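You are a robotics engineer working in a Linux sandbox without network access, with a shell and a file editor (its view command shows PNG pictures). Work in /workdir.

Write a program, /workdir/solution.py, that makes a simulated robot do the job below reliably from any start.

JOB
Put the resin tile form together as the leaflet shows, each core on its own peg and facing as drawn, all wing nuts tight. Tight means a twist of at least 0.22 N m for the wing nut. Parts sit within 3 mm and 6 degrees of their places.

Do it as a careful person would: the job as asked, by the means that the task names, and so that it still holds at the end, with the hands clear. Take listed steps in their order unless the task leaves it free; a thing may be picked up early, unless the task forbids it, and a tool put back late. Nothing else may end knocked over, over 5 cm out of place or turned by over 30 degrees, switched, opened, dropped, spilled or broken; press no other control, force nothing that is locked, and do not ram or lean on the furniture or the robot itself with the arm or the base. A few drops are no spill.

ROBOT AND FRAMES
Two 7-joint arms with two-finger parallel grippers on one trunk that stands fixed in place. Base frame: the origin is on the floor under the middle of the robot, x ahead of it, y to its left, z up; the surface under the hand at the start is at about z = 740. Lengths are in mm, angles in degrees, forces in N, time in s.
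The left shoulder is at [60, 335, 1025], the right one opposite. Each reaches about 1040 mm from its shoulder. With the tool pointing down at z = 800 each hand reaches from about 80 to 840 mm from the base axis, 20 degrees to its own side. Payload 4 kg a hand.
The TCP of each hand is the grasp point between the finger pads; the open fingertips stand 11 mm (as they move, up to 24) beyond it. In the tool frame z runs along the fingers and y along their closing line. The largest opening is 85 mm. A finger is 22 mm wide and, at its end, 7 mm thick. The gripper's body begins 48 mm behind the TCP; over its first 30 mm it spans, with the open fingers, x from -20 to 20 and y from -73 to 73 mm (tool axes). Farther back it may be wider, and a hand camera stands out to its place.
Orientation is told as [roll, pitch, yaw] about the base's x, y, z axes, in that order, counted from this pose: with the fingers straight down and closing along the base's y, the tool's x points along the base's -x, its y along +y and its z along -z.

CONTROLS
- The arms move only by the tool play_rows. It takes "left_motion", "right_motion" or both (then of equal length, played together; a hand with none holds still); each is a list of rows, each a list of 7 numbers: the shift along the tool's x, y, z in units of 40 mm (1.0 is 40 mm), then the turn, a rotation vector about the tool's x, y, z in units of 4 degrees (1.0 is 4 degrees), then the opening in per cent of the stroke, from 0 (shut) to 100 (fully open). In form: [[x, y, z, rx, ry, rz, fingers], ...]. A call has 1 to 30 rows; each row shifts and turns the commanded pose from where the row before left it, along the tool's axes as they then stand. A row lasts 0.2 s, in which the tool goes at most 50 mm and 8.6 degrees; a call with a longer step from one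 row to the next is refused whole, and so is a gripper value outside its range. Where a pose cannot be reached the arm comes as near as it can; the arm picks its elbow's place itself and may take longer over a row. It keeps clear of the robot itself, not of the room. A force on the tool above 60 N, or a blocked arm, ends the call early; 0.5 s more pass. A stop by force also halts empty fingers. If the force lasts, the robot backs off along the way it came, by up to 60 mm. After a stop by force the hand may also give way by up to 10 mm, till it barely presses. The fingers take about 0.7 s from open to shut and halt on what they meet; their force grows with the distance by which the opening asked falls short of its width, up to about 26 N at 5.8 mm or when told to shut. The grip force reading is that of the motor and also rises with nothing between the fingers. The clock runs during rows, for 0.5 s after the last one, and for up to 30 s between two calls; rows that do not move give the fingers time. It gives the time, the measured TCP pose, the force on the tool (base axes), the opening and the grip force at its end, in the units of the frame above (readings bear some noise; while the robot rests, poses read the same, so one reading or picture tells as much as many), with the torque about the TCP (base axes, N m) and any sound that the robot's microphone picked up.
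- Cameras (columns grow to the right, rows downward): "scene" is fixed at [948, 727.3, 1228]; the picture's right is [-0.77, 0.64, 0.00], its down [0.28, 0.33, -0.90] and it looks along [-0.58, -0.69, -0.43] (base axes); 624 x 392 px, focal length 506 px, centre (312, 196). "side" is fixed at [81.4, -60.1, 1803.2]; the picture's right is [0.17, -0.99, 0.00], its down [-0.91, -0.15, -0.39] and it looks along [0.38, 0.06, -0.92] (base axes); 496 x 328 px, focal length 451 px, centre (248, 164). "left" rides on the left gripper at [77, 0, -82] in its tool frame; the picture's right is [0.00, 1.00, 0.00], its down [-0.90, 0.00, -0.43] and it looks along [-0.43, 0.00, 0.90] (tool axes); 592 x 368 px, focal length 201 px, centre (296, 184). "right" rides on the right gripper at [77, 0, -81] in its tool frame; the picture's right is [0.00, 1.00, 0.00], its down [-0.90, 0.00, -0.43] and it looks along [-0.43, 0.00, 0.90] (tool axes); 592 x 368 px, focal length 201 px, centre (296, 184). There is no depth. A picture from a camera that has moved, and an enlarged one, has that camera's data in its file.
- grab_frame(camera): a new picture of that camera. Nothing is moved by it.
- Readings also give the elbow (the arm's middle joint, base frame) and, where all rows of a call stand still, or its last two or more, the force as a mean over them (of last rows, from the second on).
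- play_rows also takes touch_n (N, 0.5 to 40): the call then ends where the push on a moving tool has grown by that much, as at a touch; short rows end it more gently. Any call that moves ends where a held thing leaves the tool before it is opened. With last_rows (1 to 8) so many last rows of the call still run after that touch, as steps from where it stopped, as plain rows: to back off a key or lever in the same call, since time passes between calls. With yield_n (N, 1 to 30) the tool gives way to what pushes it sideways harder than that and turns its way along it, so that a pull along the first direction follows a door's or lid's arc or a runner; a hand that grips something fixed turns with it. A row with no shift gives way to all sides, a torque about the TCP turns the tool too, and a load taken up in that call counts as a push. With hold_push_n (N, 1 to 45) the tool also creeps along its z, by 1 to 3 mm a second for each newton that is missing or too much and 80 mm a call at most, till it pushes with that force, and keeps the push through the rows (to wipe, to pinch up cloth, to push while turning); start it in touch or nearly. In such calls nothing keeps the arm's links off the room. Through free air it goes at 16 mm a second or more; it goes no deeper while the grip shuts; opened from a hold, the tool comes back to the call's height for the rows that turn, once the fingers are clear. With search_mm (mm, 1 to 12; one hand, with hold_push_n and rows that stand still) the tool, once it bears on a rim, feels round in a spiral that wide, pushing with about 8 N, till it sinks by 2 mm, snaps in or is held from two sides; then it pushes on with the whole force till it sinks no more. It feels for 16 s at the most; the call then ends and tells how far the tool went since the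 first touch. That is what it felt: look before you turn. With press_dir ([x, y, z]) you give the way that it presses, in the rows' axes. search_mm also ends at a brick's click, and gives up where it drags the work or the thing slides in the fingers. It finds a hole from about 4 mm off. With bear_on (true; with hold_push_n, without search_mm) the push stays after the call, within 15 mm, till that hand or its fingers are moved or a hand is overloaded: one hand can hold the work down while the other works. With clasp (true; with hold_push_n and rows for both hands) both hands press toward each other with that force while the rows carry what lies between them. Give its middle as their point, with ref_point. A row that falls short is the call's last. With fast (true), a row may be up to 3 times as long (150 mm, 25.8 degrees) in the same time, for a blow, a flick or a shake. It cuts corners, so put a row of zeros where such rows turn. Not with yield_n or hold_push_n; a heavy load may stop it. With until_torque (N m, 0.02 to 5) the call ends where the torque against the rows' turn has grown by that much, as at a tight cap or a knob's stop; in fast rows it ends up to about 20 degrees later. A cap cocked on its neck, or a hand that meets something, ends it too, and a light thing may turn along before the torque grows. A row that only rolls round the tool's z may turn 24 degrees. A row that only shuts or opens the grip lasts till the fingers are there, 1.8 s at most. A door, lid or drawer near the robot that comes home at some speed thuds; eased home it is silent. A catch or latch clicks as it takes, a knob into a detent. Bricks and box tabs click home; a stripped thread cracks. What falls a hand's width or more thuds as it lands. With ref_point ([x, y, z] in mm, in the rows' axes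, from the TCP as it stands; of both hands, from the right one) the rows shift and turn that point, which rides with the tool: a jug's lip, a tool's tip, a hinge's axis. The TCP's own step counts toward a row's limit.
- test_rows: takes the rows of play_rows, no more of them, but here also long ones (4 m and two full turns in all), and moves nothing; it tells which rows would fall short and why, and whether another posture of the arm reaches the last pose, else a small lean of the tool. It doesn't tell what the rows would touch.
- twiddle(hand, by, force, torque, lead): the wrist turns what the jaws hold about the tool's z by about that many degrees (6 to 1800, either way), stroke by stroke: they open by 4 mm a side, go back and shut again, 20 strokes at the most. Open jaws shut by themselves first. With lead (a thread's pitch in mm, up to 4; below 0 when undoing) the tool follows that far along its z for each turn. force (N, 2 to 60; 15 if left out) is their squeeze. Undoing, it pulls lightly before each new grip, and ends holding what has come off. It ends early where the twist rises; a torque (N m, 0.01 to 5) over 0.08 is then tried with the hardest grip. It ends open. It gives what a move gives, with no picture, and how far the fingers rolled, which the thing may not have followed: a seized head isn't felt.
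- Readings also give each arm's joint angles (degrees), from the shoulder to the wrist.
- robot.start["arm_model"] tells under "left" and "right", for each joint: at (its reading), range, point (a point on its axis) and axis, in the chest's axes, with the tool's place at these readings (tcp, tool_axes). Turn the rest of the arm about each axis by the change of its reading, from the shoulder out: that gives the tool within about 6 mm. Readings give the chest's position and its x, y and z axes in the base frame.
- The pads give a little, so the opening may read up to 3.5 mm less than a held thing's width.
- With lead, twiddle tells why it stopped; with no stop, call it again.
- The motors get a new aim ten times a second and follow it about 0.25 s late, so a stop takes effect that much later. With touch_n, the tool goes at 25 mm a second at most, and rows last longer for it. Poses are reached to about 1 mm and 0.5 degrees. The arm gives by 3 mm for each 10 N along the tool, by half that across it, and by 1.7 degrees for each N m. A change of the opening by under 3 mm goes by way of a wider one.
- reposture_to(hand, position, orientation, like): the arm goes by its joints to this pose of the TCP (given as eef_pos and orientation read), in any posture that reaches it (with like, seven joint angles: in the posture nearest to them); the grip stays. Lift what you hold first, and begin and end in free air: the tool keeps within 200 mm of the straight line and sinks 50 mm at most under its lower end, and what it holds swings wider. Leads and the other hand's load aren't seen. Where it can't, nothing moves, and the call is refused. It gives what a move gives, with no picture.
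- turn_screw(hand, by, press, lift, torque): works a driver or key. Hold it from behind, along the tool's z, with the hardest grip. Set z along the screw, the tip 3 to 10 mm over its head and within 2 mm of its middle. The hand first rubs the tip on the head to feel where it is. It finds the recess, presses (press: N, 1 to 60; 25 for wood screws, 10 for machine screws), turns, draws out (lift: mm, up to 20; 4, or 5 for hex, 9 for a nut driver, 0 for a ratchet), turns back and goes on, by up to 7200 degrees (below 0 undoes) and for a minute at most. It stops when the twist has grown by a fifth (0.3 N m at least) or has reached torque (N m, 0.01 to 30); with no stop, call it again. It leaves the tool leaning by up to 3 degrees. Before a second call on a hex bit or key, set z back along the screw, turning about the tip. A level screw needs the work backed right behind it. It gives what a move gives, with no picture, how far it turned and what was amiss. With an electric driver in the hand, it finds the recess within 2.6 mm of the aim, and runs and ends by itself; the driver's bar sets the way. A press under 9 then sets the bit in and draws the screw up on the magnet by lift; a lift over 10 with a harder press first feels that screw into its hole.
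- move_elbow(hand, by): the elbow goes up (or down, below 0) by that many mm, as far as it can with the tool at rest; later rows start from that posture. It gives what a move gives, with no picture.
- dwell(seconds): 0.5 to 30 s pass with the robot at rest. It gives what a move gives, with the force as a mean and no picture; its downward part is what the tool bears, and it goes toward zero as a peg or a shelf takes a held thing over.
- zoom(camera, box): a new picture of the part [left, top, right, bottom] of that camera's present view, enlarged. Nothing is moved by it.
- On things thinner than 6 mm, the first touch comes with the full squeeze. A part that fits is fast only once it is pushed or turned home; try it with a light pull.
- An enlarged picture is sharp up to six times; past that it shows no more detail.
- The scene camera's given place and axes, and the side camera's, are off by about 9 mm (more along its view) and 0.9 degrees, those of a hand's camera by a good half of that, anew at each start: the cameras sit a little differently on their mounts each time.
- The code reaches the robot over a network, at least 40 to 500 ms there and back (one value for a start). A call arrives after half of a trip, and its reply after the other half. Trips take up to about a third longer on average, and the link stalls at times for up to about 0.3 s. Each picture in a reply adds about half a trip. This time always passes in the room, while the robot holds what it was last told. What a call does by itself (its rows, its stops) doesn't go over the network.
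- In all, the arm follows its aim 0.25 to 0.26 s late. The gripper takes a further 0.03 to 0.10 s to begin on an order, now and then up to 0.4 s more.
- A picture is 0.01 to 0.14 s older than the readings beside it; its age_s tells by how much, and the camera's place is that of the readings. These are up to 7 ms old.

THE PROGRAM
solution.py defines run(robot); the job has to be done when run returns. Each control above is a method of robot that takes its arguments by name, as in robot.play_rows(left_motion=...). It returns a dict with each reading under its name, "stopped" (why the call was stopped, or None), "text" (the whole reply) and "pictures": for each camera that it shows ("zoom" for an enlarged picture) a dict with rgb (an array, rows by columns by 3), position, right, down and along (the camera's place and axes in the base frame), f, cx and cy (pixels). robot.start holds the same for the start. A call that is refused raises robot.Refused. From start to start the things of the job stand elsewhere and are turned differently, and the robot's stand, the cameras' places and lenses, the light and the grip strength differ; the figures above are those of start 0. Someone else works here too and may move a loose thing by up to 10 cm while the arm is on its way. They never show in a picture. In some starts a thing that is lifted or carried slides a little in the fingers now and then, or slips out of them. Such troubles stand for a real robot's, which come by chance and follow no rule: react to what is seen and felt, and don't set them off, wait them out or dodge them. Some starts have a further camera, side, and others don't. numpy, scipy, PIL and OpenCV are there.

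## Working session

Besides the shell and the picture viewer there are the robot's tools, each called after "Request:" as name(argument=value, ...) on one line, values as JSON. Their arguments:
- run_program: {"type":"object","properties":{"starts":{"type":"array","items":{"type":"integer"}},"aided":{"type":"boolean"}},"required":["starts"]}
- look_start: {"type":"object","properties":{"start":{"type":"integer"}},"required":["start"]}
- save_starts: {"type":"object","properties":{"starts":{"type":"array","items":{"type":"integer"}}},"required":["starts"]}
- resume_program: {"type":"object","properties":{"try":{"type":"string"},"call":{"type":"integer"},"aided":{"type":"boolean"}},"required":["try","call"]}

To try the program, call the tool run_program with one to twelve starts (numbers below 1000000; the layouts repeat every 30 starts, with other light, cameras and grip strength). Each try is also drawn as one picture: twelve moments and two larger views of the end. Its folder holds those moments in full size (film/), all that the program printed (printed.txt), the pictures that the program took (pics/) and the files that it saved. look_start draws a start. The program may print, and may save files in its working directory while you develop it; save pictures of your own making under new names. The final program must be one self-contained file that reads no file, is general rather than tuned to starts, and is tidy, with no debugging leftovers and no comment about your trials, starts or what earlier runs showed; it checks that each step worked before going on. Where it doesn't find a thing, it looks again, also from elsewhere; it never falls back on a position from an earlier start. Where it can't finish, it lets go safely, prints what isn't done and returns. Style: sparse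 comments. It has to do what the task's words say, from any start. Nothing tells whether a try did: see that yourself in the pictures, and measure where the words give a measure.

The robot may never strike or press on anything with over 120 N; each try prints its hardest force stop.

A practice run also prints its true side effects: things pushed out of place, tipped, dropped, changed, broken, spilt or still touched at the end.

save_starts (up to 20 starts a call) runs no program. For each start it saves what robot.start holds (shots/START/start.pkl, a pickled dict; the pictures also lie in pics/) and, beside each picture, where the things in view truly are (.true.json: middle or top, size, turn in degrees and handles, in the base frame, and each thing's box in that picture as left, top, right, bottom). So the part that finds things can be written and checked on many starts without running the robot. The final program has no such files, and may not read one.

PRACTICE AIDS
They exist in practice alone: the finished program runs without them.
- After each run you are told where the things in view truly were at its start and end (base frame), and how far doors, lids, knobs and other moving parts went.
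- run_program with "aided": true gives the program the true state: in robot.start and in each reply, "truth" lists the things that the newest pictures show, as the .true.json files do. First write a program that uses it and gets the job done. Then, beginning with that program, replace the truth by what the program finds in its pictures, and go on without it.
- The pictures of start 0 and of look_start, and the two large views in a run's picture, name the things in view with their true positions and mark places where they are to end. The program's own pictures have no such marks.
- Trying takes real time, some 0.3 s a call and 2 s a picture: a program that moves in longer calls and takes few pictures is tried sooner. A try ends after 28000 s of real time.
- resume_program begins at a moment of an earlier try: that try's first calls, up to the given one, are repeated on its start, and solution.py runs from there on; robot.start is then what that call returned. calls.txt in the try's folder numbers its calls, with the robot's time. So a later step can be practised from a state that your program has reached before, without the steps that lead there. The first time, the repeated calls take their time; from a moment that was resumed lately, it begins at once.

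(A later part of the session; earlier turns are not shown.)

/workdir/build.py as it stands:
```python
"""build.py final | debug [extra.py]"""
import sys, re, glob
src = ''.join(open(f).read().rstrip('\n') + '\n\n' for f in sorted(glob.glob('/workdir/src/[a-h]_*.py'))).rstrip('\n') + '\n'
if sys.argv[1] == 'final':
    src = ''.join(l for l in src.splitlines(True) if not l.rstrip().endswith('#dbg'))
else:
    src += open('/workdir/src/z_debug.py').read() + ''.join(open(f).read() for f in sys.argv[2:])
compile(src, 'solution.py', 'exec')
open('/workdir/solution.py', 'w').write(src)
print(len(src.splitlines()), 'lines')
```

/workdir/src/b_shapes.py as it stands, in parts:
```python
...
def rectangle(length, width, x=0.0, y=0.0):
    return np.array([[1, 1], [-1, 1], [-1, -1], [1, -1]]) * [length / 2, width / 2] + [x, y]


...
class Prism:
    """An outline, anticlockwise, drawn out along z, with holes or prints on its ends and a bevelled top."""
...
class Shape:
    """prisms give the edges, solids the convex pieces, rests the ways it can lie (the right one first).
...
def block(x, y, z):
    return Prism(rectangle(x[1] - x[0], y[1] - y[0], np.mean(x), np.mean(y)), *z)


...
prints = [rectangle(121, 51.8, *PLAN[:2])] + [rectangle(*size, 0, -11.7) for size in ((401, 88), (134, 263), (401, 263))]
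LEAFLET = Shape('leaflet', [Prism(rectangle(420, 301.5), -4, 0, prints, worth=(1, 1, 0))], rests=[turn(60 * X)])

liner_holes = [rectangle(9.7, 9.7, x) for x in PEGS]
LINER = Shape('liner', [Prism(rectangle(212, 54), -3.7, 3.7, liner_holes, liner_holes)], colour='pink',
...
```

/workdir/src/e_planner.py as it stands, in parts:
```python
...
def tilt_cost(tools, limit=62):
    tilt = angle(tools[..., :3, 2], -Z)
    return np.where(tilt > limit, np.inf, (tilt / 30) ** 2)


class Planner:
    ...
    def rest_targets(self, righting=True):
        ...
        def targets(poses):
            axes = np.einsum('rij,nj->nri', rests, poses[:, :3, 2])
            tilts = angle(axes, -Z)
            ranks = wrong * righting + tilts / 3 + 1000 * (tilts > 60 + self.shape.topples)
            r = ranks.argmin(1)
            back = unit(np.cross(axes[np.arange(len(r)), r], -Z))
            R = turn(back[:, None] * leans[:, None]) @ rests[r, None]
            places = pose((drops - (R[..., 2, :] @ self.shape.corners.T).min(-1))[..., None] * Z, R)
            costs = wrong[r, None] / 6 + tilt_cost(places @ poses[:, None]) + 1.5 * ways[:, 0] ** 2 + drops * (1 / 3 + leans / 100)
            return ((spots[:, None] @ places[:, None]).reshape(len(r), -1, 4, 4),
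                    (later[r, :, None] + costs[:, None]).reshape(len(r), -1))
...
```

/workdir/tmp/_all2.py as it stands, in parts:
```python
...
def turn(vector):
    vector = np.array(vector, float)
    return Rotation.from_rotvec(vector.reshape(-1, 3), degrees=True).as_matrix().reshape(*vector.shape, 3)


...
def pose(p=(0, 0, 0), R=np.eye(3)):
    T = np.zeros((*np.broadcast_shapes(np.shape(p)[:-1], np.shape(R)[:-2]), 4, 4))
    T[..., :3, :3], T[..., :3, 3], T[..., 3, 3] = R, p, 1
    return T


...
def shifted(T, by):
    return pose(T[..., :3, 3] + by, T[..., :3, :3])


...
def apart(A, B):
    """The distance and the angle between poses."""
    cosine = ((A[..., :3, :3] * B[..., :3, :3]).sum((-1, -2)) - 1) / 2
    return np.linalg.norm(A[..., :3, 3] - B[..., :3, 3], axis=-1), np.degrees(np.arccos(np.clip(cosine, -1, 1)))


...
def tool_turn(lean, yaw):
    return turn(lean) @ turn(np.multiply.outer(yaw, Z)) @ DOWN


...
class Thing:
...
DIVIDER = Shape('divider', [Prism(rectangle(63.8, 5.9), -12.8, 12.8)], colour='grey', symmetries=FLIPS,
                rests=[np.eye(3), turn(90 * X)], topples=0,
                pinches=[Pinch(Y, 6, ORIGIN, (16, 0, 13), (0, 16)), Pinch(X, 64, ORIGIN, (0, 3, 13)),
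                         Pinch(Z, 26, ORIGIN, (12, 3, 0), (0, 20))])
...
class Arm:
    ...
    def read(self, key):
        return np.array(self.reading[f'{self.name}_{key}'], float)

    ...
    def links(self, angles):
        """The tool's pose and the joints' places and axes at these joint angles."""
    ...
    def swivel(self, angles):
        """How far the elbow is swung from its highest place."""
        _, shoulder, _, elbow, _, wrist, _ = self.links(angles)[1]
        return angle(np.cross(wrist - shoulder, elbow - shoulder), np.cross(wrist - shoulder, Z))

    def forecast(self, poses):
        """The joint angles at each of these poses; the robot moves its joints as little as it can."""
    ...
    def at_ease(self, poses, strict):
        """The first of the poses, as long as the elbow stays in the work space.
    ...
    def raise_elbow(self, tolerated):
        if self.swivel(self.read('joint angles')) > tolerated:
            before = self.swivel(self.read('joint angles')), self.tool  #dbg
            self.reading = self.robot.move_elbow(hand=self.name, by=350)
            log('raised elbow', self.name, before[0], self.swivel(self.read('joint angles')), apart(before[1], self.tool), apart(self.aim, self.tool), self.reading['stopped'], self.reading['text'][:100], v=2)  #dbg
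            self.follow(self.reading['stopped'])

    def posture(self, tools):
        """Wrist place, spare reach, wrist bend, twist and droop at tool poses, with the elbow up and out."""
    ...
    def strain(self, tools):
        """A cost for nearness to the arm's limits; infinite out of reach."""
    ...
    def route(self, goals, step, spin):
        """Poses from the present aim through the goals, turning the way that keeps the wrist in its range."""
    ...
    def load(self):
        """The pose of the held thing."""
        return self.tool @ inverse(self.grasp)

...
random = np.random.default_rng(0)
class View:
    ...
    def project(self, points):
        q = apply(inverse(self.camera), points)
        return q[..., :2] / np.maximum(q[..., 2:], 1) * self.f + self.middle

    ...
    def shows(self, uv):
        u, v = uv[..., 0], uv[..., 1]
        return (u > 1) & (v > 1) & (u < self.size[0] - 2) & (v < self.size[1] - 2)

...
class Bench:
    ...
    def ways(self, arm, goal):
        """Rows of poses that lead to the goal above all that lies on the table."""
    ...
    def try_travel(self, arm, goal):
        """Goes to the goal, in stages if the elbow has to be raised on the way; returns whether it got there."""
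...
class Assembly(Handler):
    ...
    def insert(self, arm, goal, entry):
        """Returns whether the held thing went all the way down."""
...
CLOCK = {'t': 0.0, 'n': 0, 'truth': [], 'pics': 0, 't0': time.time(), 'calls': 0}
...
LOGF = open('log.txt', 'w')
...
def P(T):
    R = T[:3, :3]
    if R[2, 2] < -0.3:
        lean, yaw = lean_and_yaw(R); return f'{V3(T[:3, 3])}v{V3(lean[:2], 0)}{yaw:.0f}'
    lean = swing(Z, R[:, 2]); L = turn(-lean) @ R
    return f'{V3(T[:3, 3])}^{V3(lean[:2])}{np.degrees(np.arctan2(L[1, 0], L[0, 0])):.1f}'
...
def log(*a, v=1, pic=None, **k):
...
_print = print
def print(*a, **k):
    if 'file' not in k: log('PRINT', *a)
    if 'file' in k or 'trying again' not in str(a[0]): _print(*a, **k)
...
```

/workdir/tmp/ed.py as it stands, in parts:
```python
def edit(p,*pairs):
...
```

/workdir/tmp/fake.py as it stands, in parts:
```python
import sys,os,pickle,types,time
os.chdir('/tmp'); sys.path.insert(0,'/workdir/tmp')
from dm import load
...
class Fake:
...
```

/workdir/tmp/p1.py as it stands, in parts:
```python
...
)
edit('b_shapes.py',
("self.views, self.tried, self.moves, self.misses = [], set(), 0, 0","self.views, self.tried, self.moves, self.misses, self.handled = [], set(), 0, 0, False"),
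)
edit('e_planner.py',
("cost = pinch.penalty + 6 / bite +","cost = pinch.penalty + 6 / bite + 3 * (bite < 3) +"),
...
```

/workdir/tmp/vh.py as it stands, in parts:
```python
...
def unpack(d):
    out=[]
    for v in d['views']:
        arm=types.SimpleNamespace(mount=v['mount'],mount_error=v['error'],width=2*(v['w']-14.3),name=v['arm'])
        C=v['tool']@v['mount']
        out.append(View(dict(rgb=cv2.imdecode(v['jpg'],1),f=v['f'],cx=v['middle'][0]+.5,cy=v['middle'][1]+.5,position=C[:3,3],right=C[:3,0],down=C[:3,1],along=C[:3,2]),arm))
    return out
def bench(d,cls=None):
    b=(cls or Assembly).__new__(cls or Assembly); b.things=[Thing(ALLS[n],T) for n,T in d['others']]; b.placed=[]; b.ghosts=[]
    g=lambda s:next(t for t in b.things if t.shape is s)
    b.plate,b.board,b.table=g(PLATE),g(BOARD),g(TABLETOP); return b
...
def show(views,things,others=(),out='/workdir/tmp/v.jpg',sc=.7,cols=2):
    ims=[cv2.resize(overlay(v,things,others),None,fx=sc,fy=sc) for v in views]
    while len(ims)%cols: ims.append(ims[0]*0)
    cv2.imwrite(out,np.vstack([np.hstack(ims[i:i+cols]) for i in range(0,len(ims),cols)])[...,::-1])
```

```bash
cd /workdir; python - <<'E'
import sys; sys.path.insert(0,'/workdir/tmp'); from ed import edit
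edit('e_planner.py',("""            costs = wrong[r, None] / 6 + tilt_cost(places @ poses[:, None]) + 1.5 * ways[:, 0] ** 2 + drops * (1 / 3 + leans / 100)
""","""            costs = (wrong[r, None] * (3 + self.thing.moves) / 18 + tilt_cost(places @ poses[:, None])
                     + 1.5 * ways[:, 0] ** 2 + drops * (1 / 3 + leans / 100))
"""))
E
cat > tmp/dbg2.py <<'E'
import sys
s=open('/workdir/tmp/fake.py').read().split("for s in map(int,sys.argv[1:]):")
exec(s[0]); LOGF=sys.stdout
R=pickle.load(open('/workdir/tmp/travels.pkl','rb')); print(len(R),R[0].keys())
arms={}
out=[]
for r in R:
    k=(int(r['run'])%30,r['arm'])
    if k not in arms: arms[k]=Arm(Fake(pickle.load(open(f'/workdir/shots/{k[0]}/start.pkl','rb'))),k[1])
    a=arms[k]; T=a.links(r['q'])[0]; out.append((a.posture(T)[4],a.swivel(r['q']),r['q'][5],abs(r['q'][4]),a.side*r['e'][1]))
out=np.array(out)
for i,n in enumerate(['droop','swivel','q5','|q4|','elbow y']): _print(n,np.percentile(out[:,i],[0,0.5,2,5,25,50,75,95,98,99.5,100]).round())
a=arms[(19,'right')]; a.limit=550
q=np.array([-72,14,-57,101,12,72,102.]); T=a.links(q)[0]
a.reading=dict(a.reading,**{'right_joint angles':q,'right_elbow':a.links(q)[1][3]}); a.aim=T
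G=pose([373,-295,806],tool_turn(np.array([60,3,0]),-87)); _print(P(T),a.posture(G)[1:],a.strain(G))
ps=a.route([shifted(G,60*Z),G],50,14)
for x in a.forecast(ps): _print(x.round(),a.links(x)[1][3].round(),round(a.swivel(x)))
_print(len(ps),len(a.at_ease(ps,True)),len(a.at_ease(ps,False)))
E
python tmp/dbg2.py 2>&1 | cut -c1-200 | tail -32; cat tmp/v3.py | head -50
```

```text
0 PRINT 3361 dict_keys(['run', 't', 'arm', 's', 'p', 'lean', 'yaw', 'e', 'q', 'n', 'by', 'prev'])
3361 dict_keys(['run', 't', 'arm', 's', 'p', 'lean', 'yaw', 'e', 'q', 'n', 'by', 'prev'])
droop [-43.   9.  25.  34.  49.  59.  66.  71.  81.  85.  88.]
swivel [  0.   0.   0.   1.   9.  22.  42.  71.  78.  91. 105.]
q5 [-111.  -80.   29.   40.   60.   72.   84.  101.  105.  110.  118.]
|q4| [  0.   0.   1.   1.  10.  24.  40.  61.  70. 119. 160.]
elbow y [-87. -20.   7.  40. 171. 281. 381. 579. 643. 684. 738.]
[374.3 -477.3 1027.1]v[0 0]-90 (np.float64(133.652996290904), np.float64(51.747601597971325), np.float64(-149.65181505320334), np.float64(43.606306215164196)) inf
[-72.  14. -57. 101.  12.  72. 102.] [  82. -425. 1434.] 15
[-73.  20. -58. 104.   6.  70. 105.] [  92. -467. 1421.] 21
[-74.  28. -59. 107.   1.  66. 107.] [ 107. -519. 1398.] 28
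[-73.  38. -58. 111.  -2.  61. 110.] [ 126. -578. 1359.] 35
[-72.  50. -58. 113.  -4.  56. 114.] [ 150. -637. 1299.] 42
[-71.  64. -56. 114.  -5.  52. 119.] [ 174. -687. 1216.] 49
[-70.  67. -53. 114.  -3.  49. 121.] [ 185. -695. 1193.] 49
[-69.  71. -51. 114.  -1.  47. 122.] [ 196. -702. 1168.] 49
8 4 4
exec(open('/workdir/tmp/vh.py').read())
for f in sys.argv[1:]:
    d=pickle.load(open('/workdir/runs/'+f,'rb')); V=unpack(d); b=bench(d); t0=time.time()
    if len(b.things)<=4:
        b.board.T=b.table.T=fit(BOARD,b.board.T,V,[b.plate],(4,2,1),FLAT).T
        lf=[t for t in b.things if t.shape is LEAFLET][0]; lf.T=fit(LEAFLET,lf.T,V,(),(4,2,1),LEVEL).T
    n=len(b.things)
    for shape in PARTS: b.discover(shape,V,LIKELY)
    _print(f,round(time.time()-t0),' '.join(f"{t.shape.name[:3]}{t.score*100:.0f}/{t.evidence:.0f}"+(f"!{off(t,d['truth']):.0f}" if off(t,d['truth'])>4.5 else '') for t in b.things[n:]))
```

```bash
cd /workdir; ls runs/016_start*/scan*.pkl | head -30; (timeout 560 python tmp/v3.py $(cd runs; for s in 5 6 7 9 10 11; do ls 016_start$s/scan*.pkl | head -1; done) > tmp/f1.out 2>&1 & timeout 560 python tmp/v3.py $(cd runs; for s in 13 15 19 21 27 28; do ls 016_start$s/scan*.pkl | head -1; done) > tmp/f2.out 2>&1; wait); grep -h "^016\|Error\|Trace" tmp/f1.out tmp/f2.out | cut -c1-330
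```

```text
runs/016_start10/scan003.pkl
runs/016_start10/scan138.pkl
runs/016_start10/scan139.pkl
runs/016_start10/scan140.pkl
runs/016_start10/scan146.pkl
runs/016_start10/scan158.pkl
runs/016_start10/scan159.pkl
runs/016_start10/scan167.pkl
runs/016_start10/scan171.pkl
runs/016_start10/scan177.pkl
runs/016_start10/scan182.pkl
runs/016_start10/scan188.pkl
runs/016_start11/scan003.pkl
runs/016_start11/scan052.pkl
runs/016_start13/scan003.pkl
runs/016_start15/scan003.pkl
runs/016_start19/scan003.pkl
runs/016_start19/scan188.pkl
runs/016_start19/scan201.pkl
runs/016_start19/scan205.pkl
runs/016_start19/scan206.pkl
runs/016_start19/scan210.pkl
runs/016_start19/scan217.pkl
runs/016_start19/scan220.pkl
runs/016_start19/scan226.pkl
runs/016_start19/scan231.pkl
runs/016_start19/scan235.pkl
runs/016_start19/scan236.pkl
runs/016_start19/scan240.pkl
runs/016_start19/scan241.pkl
016_start5/scan003.pkl 68 lin45/458 wal80/2009 wal79/1830 red83/275 gre44/62 yel83/227 blu77/301 cla85/761 cla71/883 div82/306 div83/301 div83/293 div78/317 div84/264 win60/198!160 win51/221 win38/43!264
016_start6/scan003.pkl 59 lin69/1095 wal78/1893 wal68/1498 red85/202 gre87/247 yel82/364 blu79/596 cla75/856 cla68/422 div90/211 div84/192 div81/201 div68/105 div50/79!11 win54/158 win53/146 win48/171!50 win50/159!142
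016_start7/scan003.pkl 55 lin57/840 wal82/1506 wal68/1424 red74/359 gre83/114 yel79/206 blu65/362 cla64/373 cla61/242!5 div81/215 div80/151 div75/150!12 div74/145 div66/131 win57/142 win45/184 win51/108!196 win45/132!208
016_start9/scan003.pkl 61 lin72/1065 wal78/2292 wal76/1448 red74/280 gre86/260 yel87/437 blu85/179 cla76/857 cla76/744 div77/191 div77/193 div80/159 div74/178 div72/120 win56/231!60 win53/232 win50/163!403 win49/105
016_start10/scan003.pkl 66 lin73/1325 wal80/1285 wal81/980 red81/402 gre85/465 yel79/209 blu75/307 cla75/808 cla77/443 div81/209 div80/206 div73/186 div74/148 div74/135 win55/225!142 win51/116 win51/71!53 win56/139
016_start11/scan003.pkl 59 lin67/1160 wal64/1558 wal78/1053 red70/249 gre74/407 yel76/309 blu55/410 cla74/837 cla66/724 div96/140!385 div68/263 div64/278 div66/243 div67/221 win48/178!229 win46/186!119 win39/89 win37/66
016_start13/scan003.pkl 64 lin61/748 wal76/1600 wal75/799 red66/236!5 gre85/205 yel68/295 blu61/357 cla77/859 cla82/636 div74/194 div71/199!7 div64/239 div70/158 div71/145 win54/203!100 win50/190 win46/94!128 win47/91
016_start15/scan003.pkl 64 lin71/1057 wal79/1568 wal72/1637 red72/548 gre72/219 yel79/257 blu75/455 cla81/749 cla64/285!6 div80/297 div80/288 div79/291 div80/253 div76/253 win53/276!53 win49/202 win51/151!275 win43/88
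016_start19/scan003.pkl 53 lin35/213 wal51/899 wal47/650!5 red77/260 gre49/69 yel66/174 blu75/248 cla60/350 cla56/392 div74/124 div72/118 div58/96 div55/100 div54/79 win66/127!127 win47/129 win46/134 win40/84!175
016_start21/scan003.pkl 61 lin60/1036 wal83/1846 wal76/1657 red73/280 gre82/131!5 yel80/188 blu81/601 cla82/864 cla69/744 div82/206 div76/166 div69/175!5 div72/118 div70/106 win54/169 win51/183 win48/159!233 win37/43!276
016_start27/scan003.pkl 59 lin75/1298 wal76/1670 wal81/1384 red81/253 gre74/119 yel77/292 blu70/383 cla88/1043 cla69/379 div77/243 div76/238 div76/217 div77/193 div76/187 win47/157 win47/116!120 win42/108 win37/21!153
016_start28/scan003.pkl 53 lin69/1167 wal80/2516 wal68/1994 red84/310 gre86/223 yel74/341 blu80/563 cla78/394 cla54/368 div80/195 div72/187 div80/137 div73/158 div66/149!7 win56/240!186 win50/131 win48/93!264 win45/95
```

```bash
cd /workdir; grep -E "found divider|found wing" runs/016_start11/log.txt | cut -c1-120; grep -E "found wing" runs/016_start5/log.txt | cut -c1-120; python - <<'E'
import pickle,numpy as np
for s in (11,5):
    d=pickle.load(open(f'/workdir/runs/016_start{s}/scan003.pkl','rb'))
    print([(t['name'][:5],np.round(t['centre']).tolist(),t['tilt']) for t in d['truth'] if t['name'][:3] in('div','win')], len(d['truth']))
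E
cat tmp/x_move.py | head -30; cat tmp/vh.py
```

```text
130 found divider [846.0 95.3 748.1]v[2 71]90 0.96 150.02
130 found divider [686.7 -381.3 767.8]^[4.7 0.6]0.3 0.68 262.80
130 found divider [687.5 -339.0 767.3]^[5.8 -0.1]0.1 0.64 277.50
130 found divider [687.1 -423.0 768.1]^[5.8 0.2]-179.7 0.66 245.29
130 found divider [688.0 -254.8 766.6]^[6.2 -0.3]0.2 0.67 221.23
130 found wing nut [476.3 -363.5 764.6]^[-5.5 -1.1]-81.5 0.48 179.91
130 found wing nut [541.5 -462.8 764.0]^[-5.2 -2.5]117.0 0.46 186.73
130 found wing nut [646.8 -515.8 749.3]^[-3.8 8.5]52.4 0.40 97.65
130 found wing nut [765.3 -302.9 748.3]^[-0.3 -2.4]53.1 0.37 73.69
129 found wing nut [469.2 -375.1 747.1]^[9.0 -88.3]-82.8 0.60 198.62
129 found wing nut [572.9 -253.8 763.4]^[-1.8 0.6]-73.3 0.51 221.72
129 found wing nut [564.4 -517.0 747.8]^[5.6 1.0]-79.4 0.45 78.40
129 found wing nut [814.4 -410.9 751.8]^[-22.8 30.8]29.4 0.38 58.13
[('divid', [687.0, -255.0, 768.0], 0), ('divid', [687.0, -297.0, 768.0], 0), ('divid', [687.0, -339.0, 768.0], 0), ('divid', [687.0, -381.0, 768.0], 0), ('divid', [687.0, -423.0, 768.0], 0), ('wing ', [647.0, -515.0, 749.0], 0), ('wing ', [764.0, -303.0, 749.0], 0)] 16
[('divid', [737.0, -255.0, 768.0], 0), ('divid', [737.0, -297.0, 768.0], 0), ('divid', [737.0, -339.0, 768.0], 0), ('divid', [737.0, -381.0, 768.0], 0), ('divid', [737.0, -423.0, 768.0], 0), ('wing ', [813.0, -411.0, 752.0], 38), ('wing ', [572.0, -254.0, 764.0], 0)] 16

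def MAIN(robot):
    arms = [Arm(robot, 'left'), Arm(robot, 'right')]
    Arm.follow = lambda s, c: None
    rng = np.random.default_rng(1)
    def err(a): 
        return V3(a.tool[:3, 3] - a.aim[:3, 3]) + V3(turn_vector(a.tool[:3, :3] @ a.aim[:3, :3].T), 2)
    for a, o in (arms, arms[::-1]):
        a.go(a.aim); log('first', err(a))
        o.go(o.home)
        for k in range(14):
            while True:
                g = pose([rng.uniform(400, 620), a.side * rng.uniform(0, 400), rng.uniform(960, 1000)], tool_turn(np.append(rng.normal(size=2) * 12, 0), rng.uniform(0, 360)))
                if a.strain(g) < 1 and a.can_follow([g]): break
            fast = k % 2 == 0
            a.go(g, **(dict(step=60, spin=14, fast=True) if fast else {})); e = [err(a)]
            a.play([a.row()]); e.append(err(a))
            a.play([a.row()] * 5); e.append(err(a))
            t = g @ pose(40 * Z)
            a.feel(t, -t[:3, 2], [*range(36, 6, -4), 6, 4.5, 3, 1.5, 0, 0], 4); e.append(err(a))
            a.play([a.row()] * 3); e.append(err(a))
            log(a.name, 'fast' if fast else 'slow', *e, 'commanded' in a.reading['text'])
"""offline vision harness on saved debug pickles"""
import sys,os,pickle,types,time,glob
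os.chdir('/tmp')
src=''.join(open(f).read() for f in sorted(glob.glob('/workdir/src/[a-z]_*.py')))
open('/workdir/tmp/_all3.py','w').write(src)
exec(compile(src,'/workdir/tmp/_all3.py','exec'))
ALLS={s.name:s for s in [*PARTS,PLATE,BOARD,LEAFLET,TABLETOP]}
def unpack(d):
    out=[]
    for v in d['views']:
        arm=types.SimpleNamespace(mount=v['mount'],mount_error=v['error'],width=2*(v['w']-14.3),name=v['arm'])
        C=v['tool']@v['mount']
        out.append(View(dict(rgb=cv2.imdecode(v['jpg'],1),f=v['f'],cx=v['middle'][0]+.5,cy=v['middle'][1]+.5,position=C[:3,3],right=C[:3,0],down=C[:3,1],along=C[:3,2]),arm))
    return out
def bench(d,cls=None):
    b=(cls or Assembly).__new__(cls or Assembly); b.things=[Thing(ALLS[n],T) for n,T in d['others']]; b.placed=[]; b.ghosts=[]
    g=lambda s:next(t for t in b.things if t.shape is s)
    b.plate,b.board,b.table=g(PLATE),g(BOARD),g(TABLETOP); return b
def off(t,truth):
    ts=[x for x in truth if NAMES.get(x['name']) is t.shape]
    return min([np.linalg.norm(x['centre']-t.centre) for x in ts],default=999)
def show(views,things,others=(),out='/workdir/tmp/v.jpg',sc=.7,cols=2):
    ims=[cv2.resize(overlay(v,things,others),None,fx=sc,fy=sc) for v in views]
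    while len(ims)%cols: ims.append(ims[0]*0)
    cv2.imwrite(out,np.vstack([np.hstack(ims[i:i+cols]) for i in range(0,len(ims),cols)])[...,::-1])
```

```bash
cd /workdir; grep -nE "^[0-9]+ board|divider" runs/016_start11/log.txt | grep -vE "candidate|   locate" | cut -c1-170 | tail -22; ls runs/016_start11/pics | head -5; cat > tmp/dbg3.py <<'E'
exec(open('/workdir/tmp/vh.py').read())
d=pickle.load(open('/workdir/runs/016_start11/scan003.pkl','rb')); V=unpack(d); b=bench(d)
T=pose([846,95.3,748.1],tool_turn(np.array([2,71,0]),90))
vs=[v for v in V if v.shows(v.project(T[:3,3]))]
show(vs[:2],[Thing(DIVIDER,T)],sc=1)
E
python tmp/dbg3.py
```

```text
77:130 board [612.5 -50.8 768.8]^[0.0 0.0]-0.1 [903.4 -87.1 876.4]^[-1.4 -59.9]-92.1
134:130 found divider [846.0 95.3 748.1]v[2 71]90 0.96 150.02
136:130 found divider [686.7 -381.3 767.8]^[4.7 0.6]0.3 0.68 262.80
138:130 found divider [687.5 -339.0 767.3]^[5.8 -0.1]0.1 0.64 277.50
140:130 found divider [687.1 -423.0 768.1]^[5.8 0.2]-179.7 0.66 245.29
142:130 found divider [688.0 -254.8 766.6]^[6.2 -0.3]0.2 0.67 221.23
371:561 ===== divider [0.57 99.75 21.00] 0
378:568 located divider [846.2 95.6 748.6]v[-1 54]83 0.97 moved (0.54 18.95) true[-159.2 -350.6 19.4]y-90t0 #33
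386:596 ===== divider [0.57 99.75 21.00] 1
395:605 NOT located divider 14 0.03 #34
402:613 NOT located divider 115 0.00 #35
403:613 PRINT divider: a divider is not where it was; trying again
404:613 ===== divider [0.57 99.75 21.00] 2
413:630 located divider [687.4 -255.8 766.9]^[-0.0 0.0]0.2 0.98 moved (1.18 6.24) true[-0.4 0.8 1.1]y-90t0 #36
430:664 ===== divider [0.48 49.75 21.00] 0
437:672 located divider [687.2 -339.7 766.9]^[-0.0 0.0]0.2 0.97 moved (0.86 5.84) true[-0.2 0.7 1.1]y-90t0 #40
456:705 ===== divider [0.39 -0.25 21.00] 0
463:714 located divider [687.3 -381.8 766.9]^[-0.0 0.0]0.2 0.86 moved (1.20 4.73) true[-0.3 0.8 1.1]y-90t0 #44
479:745 ===== divider [0.30 -50.25 21.00] 0
486:754 located divider [687.3 -423.7 766.9]^[-0.0 0.0]-179.8 0.86 moved (1.41 5.82) true[-0.3 0.7 1.1]y-90t0 #48
505:786 ===== divider [0.21 -100.25 21.00] 0
000_left.json
000_left.png
000_right.json
000_right.png
000_scene.json
```

View /workdir/tmp/v.jpg

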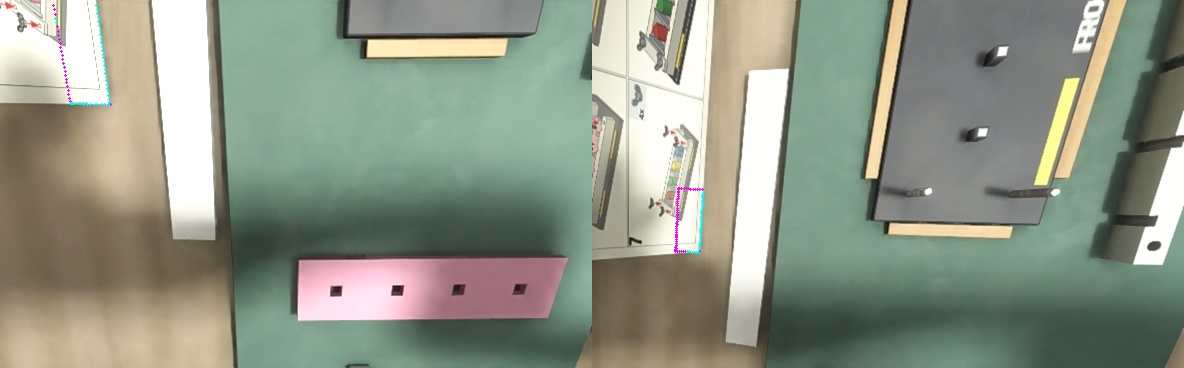

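```bash
cd /workdir; python - <<'E'
import sys; sys.path.insert(0,'/workdir/tmp'); from ed import edit
edit('b_shapes.py',("""LEAFLET = Shape('leaflet', [Prism(rectangle(420, 301.5), -4, 0, prints, worth=(1, 1, 0))], rests=[turn(60 * X)])
""","""LEAFLET = Shape('leaflet', [Prism(rectangle(420, 301.5), -4, 0, prints, worth=(1, 1, 0))],
                [block((-213, 213), (-163, 153), (-40, 0))], rests=[turn(60 * X)])
"""))
E
cat > tmp/x_elbow.py <<'E'

def MAIN(robot):
    b = Assembly(robot); b.safe_height = 860
    rng = np.random.default_rng(1)
    for a in b.arms:
        for k in range(9):
            while True:
                g = pose([rng.uniform(350, 720), a.side * rng.uniform(-150, 480), rng.uniform(930, 980)], tool_turn(np.append(rng.normal(size=2) * 20, 0), rng.uniform(0, 360)))
                if a.strain(g) < 2 and g[0, 3] < 720: break
            b.try_travel(a, g)
            log('swivel', a.swivel(a.read('joint angles')), apart(a.tool, g), a.read('elbow').round())
            if k % 3 == 2:
                t = CLOCK['t']; a.raise_elbow(0); log('took', CLOCK['t'] - t, a.read('elbow').round(), a.reading['text'][:300].replace('\n', ' '))
E
python build.py debug tmp/x_elbow.py; python tmp/v3.py 016_start11/scan003.pkl 2>&1 | grep "^016" | cut -c1-330
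```

```text
2106 lines
016_start11/scan003.pkl 60 lin67/1160 wal64/1558 wal78/1053 red70/249 gre74/407 yel76/299 blu53/342 cla74/837 cla66/724 div68/263 div64/277 div66/243 div67/221 div61/221 win48/178!229 win45/182!119 win40/96 win37/69
```

Request:
run_program(starts=[5])

```text
start 5: the program ran to its end; ended at 99 s after 49 calls; force stops 0; side effects: none; picture: runs/017_start5/film.png
truly, at the start (base frame, mm): floor liner middle [642.0, 265.0, 766.0], turned 0.0 degrees; grooved wall middle [642.0, 145.0, 772.0], turned 0.0 degrees; clamp bar middle [517.0, 48.0, 760.0], turned -24.0 degrees; grooved wall middle [642.0, 197.0, 772.0], turned 0.0 degrees; clamp bar middle [681.0, 379.0, 756.0], turned 111.0 degrees; divider middle [737.0, -255.0, 768.0], turned -90.0 degrees; divider middle [737.0, -297.0, 768.0], turned -90.0 degrees; divider middle [737.0, -339.0, 768.0], turned -90.0 degrees; divider middle [737.0, -381.0, 768.0], turned -90.0 degrees; divider middle [737.0, -423.0, 768.0], turned -90.0 degrees; red triangle core middle [768.0, -213.0, 775.0], turned 57.0 degrees; green round core middle [506.0, -38.0, 775.0], turned 75.0 degrees; yellow diamond core middle [499.0, -509.0, 760.0], turned -82.0 degrees; blue cross core middle [800.0, -136.0, 775.0], turned -21.0 degrees; wing nut middle [813.0, -411.0, 752.0], turned 27.0 degrees; wing nut middle [572.0, -254.0, 764.0], turned -73.0 degrees
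truly, at the end (base frame, mm): floor liner middle [642.0, 265.0, 766.0], turned 0.0 degrees; grooved wall middle [642.0, 145.0, 772.0], turned 0.0 degrees; clamp bar middle [517.0, 48.0, 760.0], turned -24.0 degrees; grooved wall middle [642.0, 197.0, 772.0], turned 0.0 degrees; clamp bar middle [681.0, 379.0, 756.0], turned 111.0 degrees; divider middle [737.0, -255.0, 768.0], turned -90.0 degrees; divider middle [737.0, -297.0, 768.0], turned -90.0 degrees; divider middle [737.0, -339.0, 768.0], turned -90.0 degrees; divider middle [737.0, -381.0, 768.0], turned -90.0 degrees; divider middle [737.0, -423.0, 768.0], turned -90.0 degrees; red triangle core middle [768.0, -213.0, 775.0], turned 57.0 degrees; green round core middle [506.0, -38.0, 775.0], turned 75.0 degrees; yellow diamond core middle [499.0, -509.0, 760.0], turned -82.0 degrees; blue cross core middle [800.0, -136.0, 775.0], turned -21.0 degrees; wing nut middle [813.0, -411.0, 752.0], turned 27.0 degrees; wing nut middle [572.0, -254.0, 764.0], turned -73.0 degrees
```

```bash
cd /workdir; cut -c1-260 runs/017_start5/log.txt | grep -v "^[0-9]* *travel.*0 True 0" | head -70
```

```text
2   raised elbow right 48.42 15.34 (0.10 0.00) (0.10 0.00) None t: 2.3
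left_eef_pos: [454.4, 70.8, 1029.0]
left_orientation: [0.0, 0.0, 0.1]
left_ft_force: [-0.3, -
6     elbow [98.00 -379.00 1443.00] [-46.00 9.00 -24.00 101.00 4.00 71.00 112.00] [205.00 75.00 -92.00 66.00] off 1.13
11     elbow [356.00 158.00 1269.00] [31.00 54.00 28.00 40.00 -17.00 92.00 -27.00] [41.00 94.00 -46.00 62.00] off 1.49
11 swivel 22.85 (1.05 0.36) [356.00 158.00 1269.00]
14     elbow [206.00 272.00 1411.00] [24.00 22.00 24.00 102.00 4.00 59.00 32.00] [204.00 70.00 -1.00 50.00] off 0.80
14 swivel 9.59 (2.72 0.35) [206.00 272.00 1411.00]
19     elbow [338.00 249.00 1324.00] [17.00 44.00 -26.00 66.00 -3.00 90.00 148.00] [118.00 90.00 144.00 88.00] off 1.60
19 swivel 19.67 (1.13 0.18) [338.00 249.00 1324.00]
20   raised elbow left 19.67 13.33 (0.42 0.10) (1.24 0.08) None t: 20.1
left_eef_pos: [425.6, 15.7, 966.4]
left_orientation: [-9.2, 25.0, -9.0]
left_ft_force: [1.0,
20 took 1.20 [326.00 234.00 1333.00] t: 20.1 left_eef_pos: [425.6, 15.7, 966.4] left_orientation: [-9.2, 25.0, -9.0] left_ft_force: [1.0, 0.2, 0.1] left_wrist_torque: [0.04, 0.01, -0.01] left_grip_width: 85.2 left_gripper_force: 0.0 left_joint angles: [21.1, 4
27     elbow [271.00 82.00 1290.00] [51.00 50.00 53.00 56.00 -40.00 90.00 -100.00] [79.00 84.00 -135.00 69.00] off 2.31
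27 swivel 41.54 (1.32 0.23) [271.00 82.00 1290.00]
29   raised elbow left 41.54 8.26 (0.44 0.14) (1.74 0.27) None t: 28.9
left_eef_pos: [570.8, 14.0, 973.0]
left_orientation: [-1.7, -1.9, -89.0]
left_ft_force: [0.7
32     elbow [68.00 336.00 1445.00] [27.00 0.00 29.00 126.00 9.00 38.00 -114.00] [77.00 49.00 -150.00 35.00] off 1.00
32 swivel 0.31 (5.32 0.10) [68.00 336.00 1445.00]
36     elbow [261.00 79.00 1300.00] [52.00 50.00 -8.00 46.00 16.00 100.00 -48.00] [51.00 104.00 -56.00 56.00] off 1.46
36 swivel 8.05 (2.46 0.35) [261.00 79.00 1300.00]
37   raised elbow left 8.05 8.05 (0.10 0.00) (2.48 0.35) None t: 37.4
left_eef_pos: [420.4, -96.2, 973.1]
left_orientation: [-17.8, -2.6, 170.4]
left_ft_force: [-
37 took 0.90 [261.00 79.00 1300.00] t: 37.4 left_eef_pos: [420.4, -96.2, 973.1] left_orientation: [-17.8, -2.6, 170.4] left_ft_force: [-0.2, -0.6, 0.3] left_wrist_torque: [-0.01, 0.01, 0.02] left_grip_width: 85.2 left_gripper_force: 0.0 left_joint angles: [52.
41     elbow [226.00 203.00 1394.00] [38.00 30.00 -23.00 93.00 34.00 34.00 -1.00] [223.00 41.00 -15.00 24.00] off 0.38
41 swivel 12.81 (0.63 0.11) [226.00 203.00 1394.00]
45     elbow [196.00 470.00 1398.00] [-43.00 28.00 -42.00 104.00 -16.00 63.00 18.00] [182.00 61.00 12.00 59.00] off 0.42
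45 swivel 20.69 (3.29 0.18) [196.00 470.00 1398.00]
49     elbow [380.00 413.00 1285.00] [-14.00 52.00 -38.00 51.00 43.00 93.00 88.00] [77.00 90.00 89.00 52.00] off 1.21
49 swivel 32.62 (2.00 0.20) [380.00 413.00 1285.00]
51   raised elbow left 32.62 0.92 (0.17 0.16) (1.98 0.19) None t: 51.1
left_eef_pos: [657.6, 407.5, 964.0]
left_orientation: [7.7, -14.0, 75.1]
left_ft_force: [-0.
51 took 2.30 [368.00 329.00 1311.00] t: 51.1 left_eef_pos: [657.6, 407.5, 964.0] left_orientation: [7.7, -14.0, 75.1] left_ft_force: [-0.6, -0.3, -0.6] left_wrist_torque: [0.03, 0.01, 0.02] left_grip_width: 85.2 left_gripper_force: 0.1 left_joint angles: [1.4,
54     elbow [107.00 358.00 1444.00] [-22.00 7.00 3.00 102.00 -0.00 71.00 115.00] [200.00 75.00 92.00 66.00] off 0.85
59     elbow [286.00 -65.00 1264.00] [51.00 55.00 44.00 46.00 -31.00 85.00 -49.00] [48.00 85.00 75.00 61.00] off 52.61
59 swivel 36.27 (1.86 0.24) [286.00 -65.00 1264.00]
60   raised elbow right 36.27 20.07 (0.51 0.00) (1.77 0.24) None t: 60.5
left_eef_pos: [378.8, 476.4, 1030.9]
left_orientation: [-0.2, -0.1, 89.9]
left_ft_force: [0.
64     elbow [175.00 -170.00 1399.00] [57.00 27.00 35.00 103.00 9.00 72.00 -51.00] [206.00 87.00 85.00 54.00] off 0.37
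64 swivel 16.47 (1.77 0.12) [175.00 -170.00 1399.00]
68     elbow [409.00 -298.00 1258.00] [6.00 56.00 33.00 41.00 -49.00 102.00 -97.00] [41.00 94.00 115.00 86.00] off 2.60
68 swivel 27.33 (1.88 0.13) [409.00 -298.00 1258.00]
69   raised elbow right 27.33 22.08 (0.32 0.00) (2.04 0.13) None t: 69.1
left_eef_pos: [378.8, 476.5, 1030.8]
left_orientation: [-0.2, -0.1, 89.9]
left_ft_force: [0.
69 took 1.20 [404.00 -312.00 1264.00] t: 69.1 left_eef_pos: [378.8, 476.5, 1030.8] left_orientation: [-0.2, -0.1, 89.9] left_ft_force: [0.1, 0.6, 0.1] left_wrist_torque: [-0.01, 0.04, 0.0] left_grip_width: 85.2 left_gripper_force: 0.0 left_joint angles: [-22.2
73     elbow [331.00 -130.00 1278.00] [37.00 53.00 41.00 70.00 16.00 85.00 -56.00] [121.00 107.00 84.00 30.00] off 1.04
73 swivel 31.89 (2.37 0.16) [331.00 -130.00 1278.00]
77     elbow [164.00 -115.00 1372.00] [66.00 34.00 13.00 82.00 11.00 73.00 -31.00] [169.00 83.00 53.00 51.00] off 0.46
77 swivel 7.18 (3.33 0.12) [164.00 -115.00 1372.00]
81     elbow [352.00 -475.00 1291.00] [-25.00 52.00 -62.00 67.00 56.00 72.00 119.00] [122.00 62.00 -129.00 48.00] off 44.42
81 swivel 48.78 (3.23 0.18) [352.00 -475.00 1291.00]
84   raised elbow right 48.78 15.30 (0.71 0.00) (2.71 0.18) None t: 83.5
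left_eef_pos: [379.0, 476.2, 1030.9]
left_orientation: [-0.2, -0.1, 89.9]
left_ft_force: [0.
84 took 2.20 [323.00 -379.00 1345.00] t: 83.5 left_eef_pos: [379.0, 476.2, 1030.9] left_orientation: [-0.2, -0.1, 89.9] left_ft_force: [0.3, 1.1, 0.2] left_wrist_torque: [0.01, -0.03, 0.01] left_grip_width: 85.2 left_gripper_force: 0.0 left_joint angles: [-22.
90     elbow [304.00 -215.00 1348.00] [27.00 39.00 47.00 81.00 -21.00 79.00 -106.00] [162.00 81.00 147.00 63.00] off 0.35
```

```bash
cd /workdir; grep -h "END real" runs/016_start*/log.txt runs/013_start*/log.txt runs/017_start5/log.txt| cut -c1-200; for s in 6 7 13 21 27 5 10 19 9 11 15 28; do echo $s $(stat -c %y runs/016_start$s/log.txt | cut -c12-19) $(ls runs/016_start$s/pics | wc -l); done; du -sh runs; df -h /workdir | tail -1
```

```text
5489 END real 11351.22 calls 2225 cpu 682.66 {'play_rows': 6266, 'test_rows': 1785, 'zoom': 1381}
2525 END real 7028.06 calls 1149 cpu 433.36 {'play_rows': 3969, 'test_rows': 464, 'zoom': 477}
6265 END real 13607.57 calls 2920 cpu 888.53 {'play_rows': 7279, 'test_rows': 2114, 'zoom': 1613}
2309 END real 6377.02 calls 1152 cpu 384.10 {'play_rows': 3706, 'test_rows': 442, 'zoom': 381}
2226 END real 6463.78 calls 1120 cpu 425.27 {'play_rows': 3504, 'test_rows': 419, 'zoom': 416}
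2023 END real 11674.29 calls 2099 cpu 401.63 {'play_rows': 3027, 'test_rows': 6498, 'zoom': 665}
2347 END real 6777.03 calls 1483 cpu 415.08 {'play_rows': 3588, 'test_rows': 718, 'zoom': 411}
4665 END real 10397.10 calls 1685 cpu 488.35 {'play_rows': 6698, 'test_rows': 1029, 'zoom': 1065}
2066 END real 3925.67 calls 1132
1965 END real 4087.79 calls 1066
800 END real 1748.84 calls 496
1706 END real 3026.78 calls 940
678 END real 1603.03 calls 444
2276 END real 4615.69 calls 1292
98 END real 96.22 calls 49 cpu 3.53 rss 102 {'play_rows': 68, 'test_rows': 10, 'zoom': 0}
6 23:13:13 456
7 00:13:32 672
13 23:17:24 456
21 23:07:52 446
27 23:09:18 442
5 00:35:25 394
10 00:29:27 1052
19 01:07:38 1340
9 22:23:33 308
11 21:52:14 314
15 22:03:29 276
28 22:27:03 358
3.2G	runs
/dev/vda        252G  4.7G   77G   6% /
```

```bash
cd /workdir; python build.py debug; rm -rf src_018; cp -r src src_018; rm -f runs/016_start*/scan1*.pkl runs/016_start*/scan2*.pkl
```

```text
2093 lines
```

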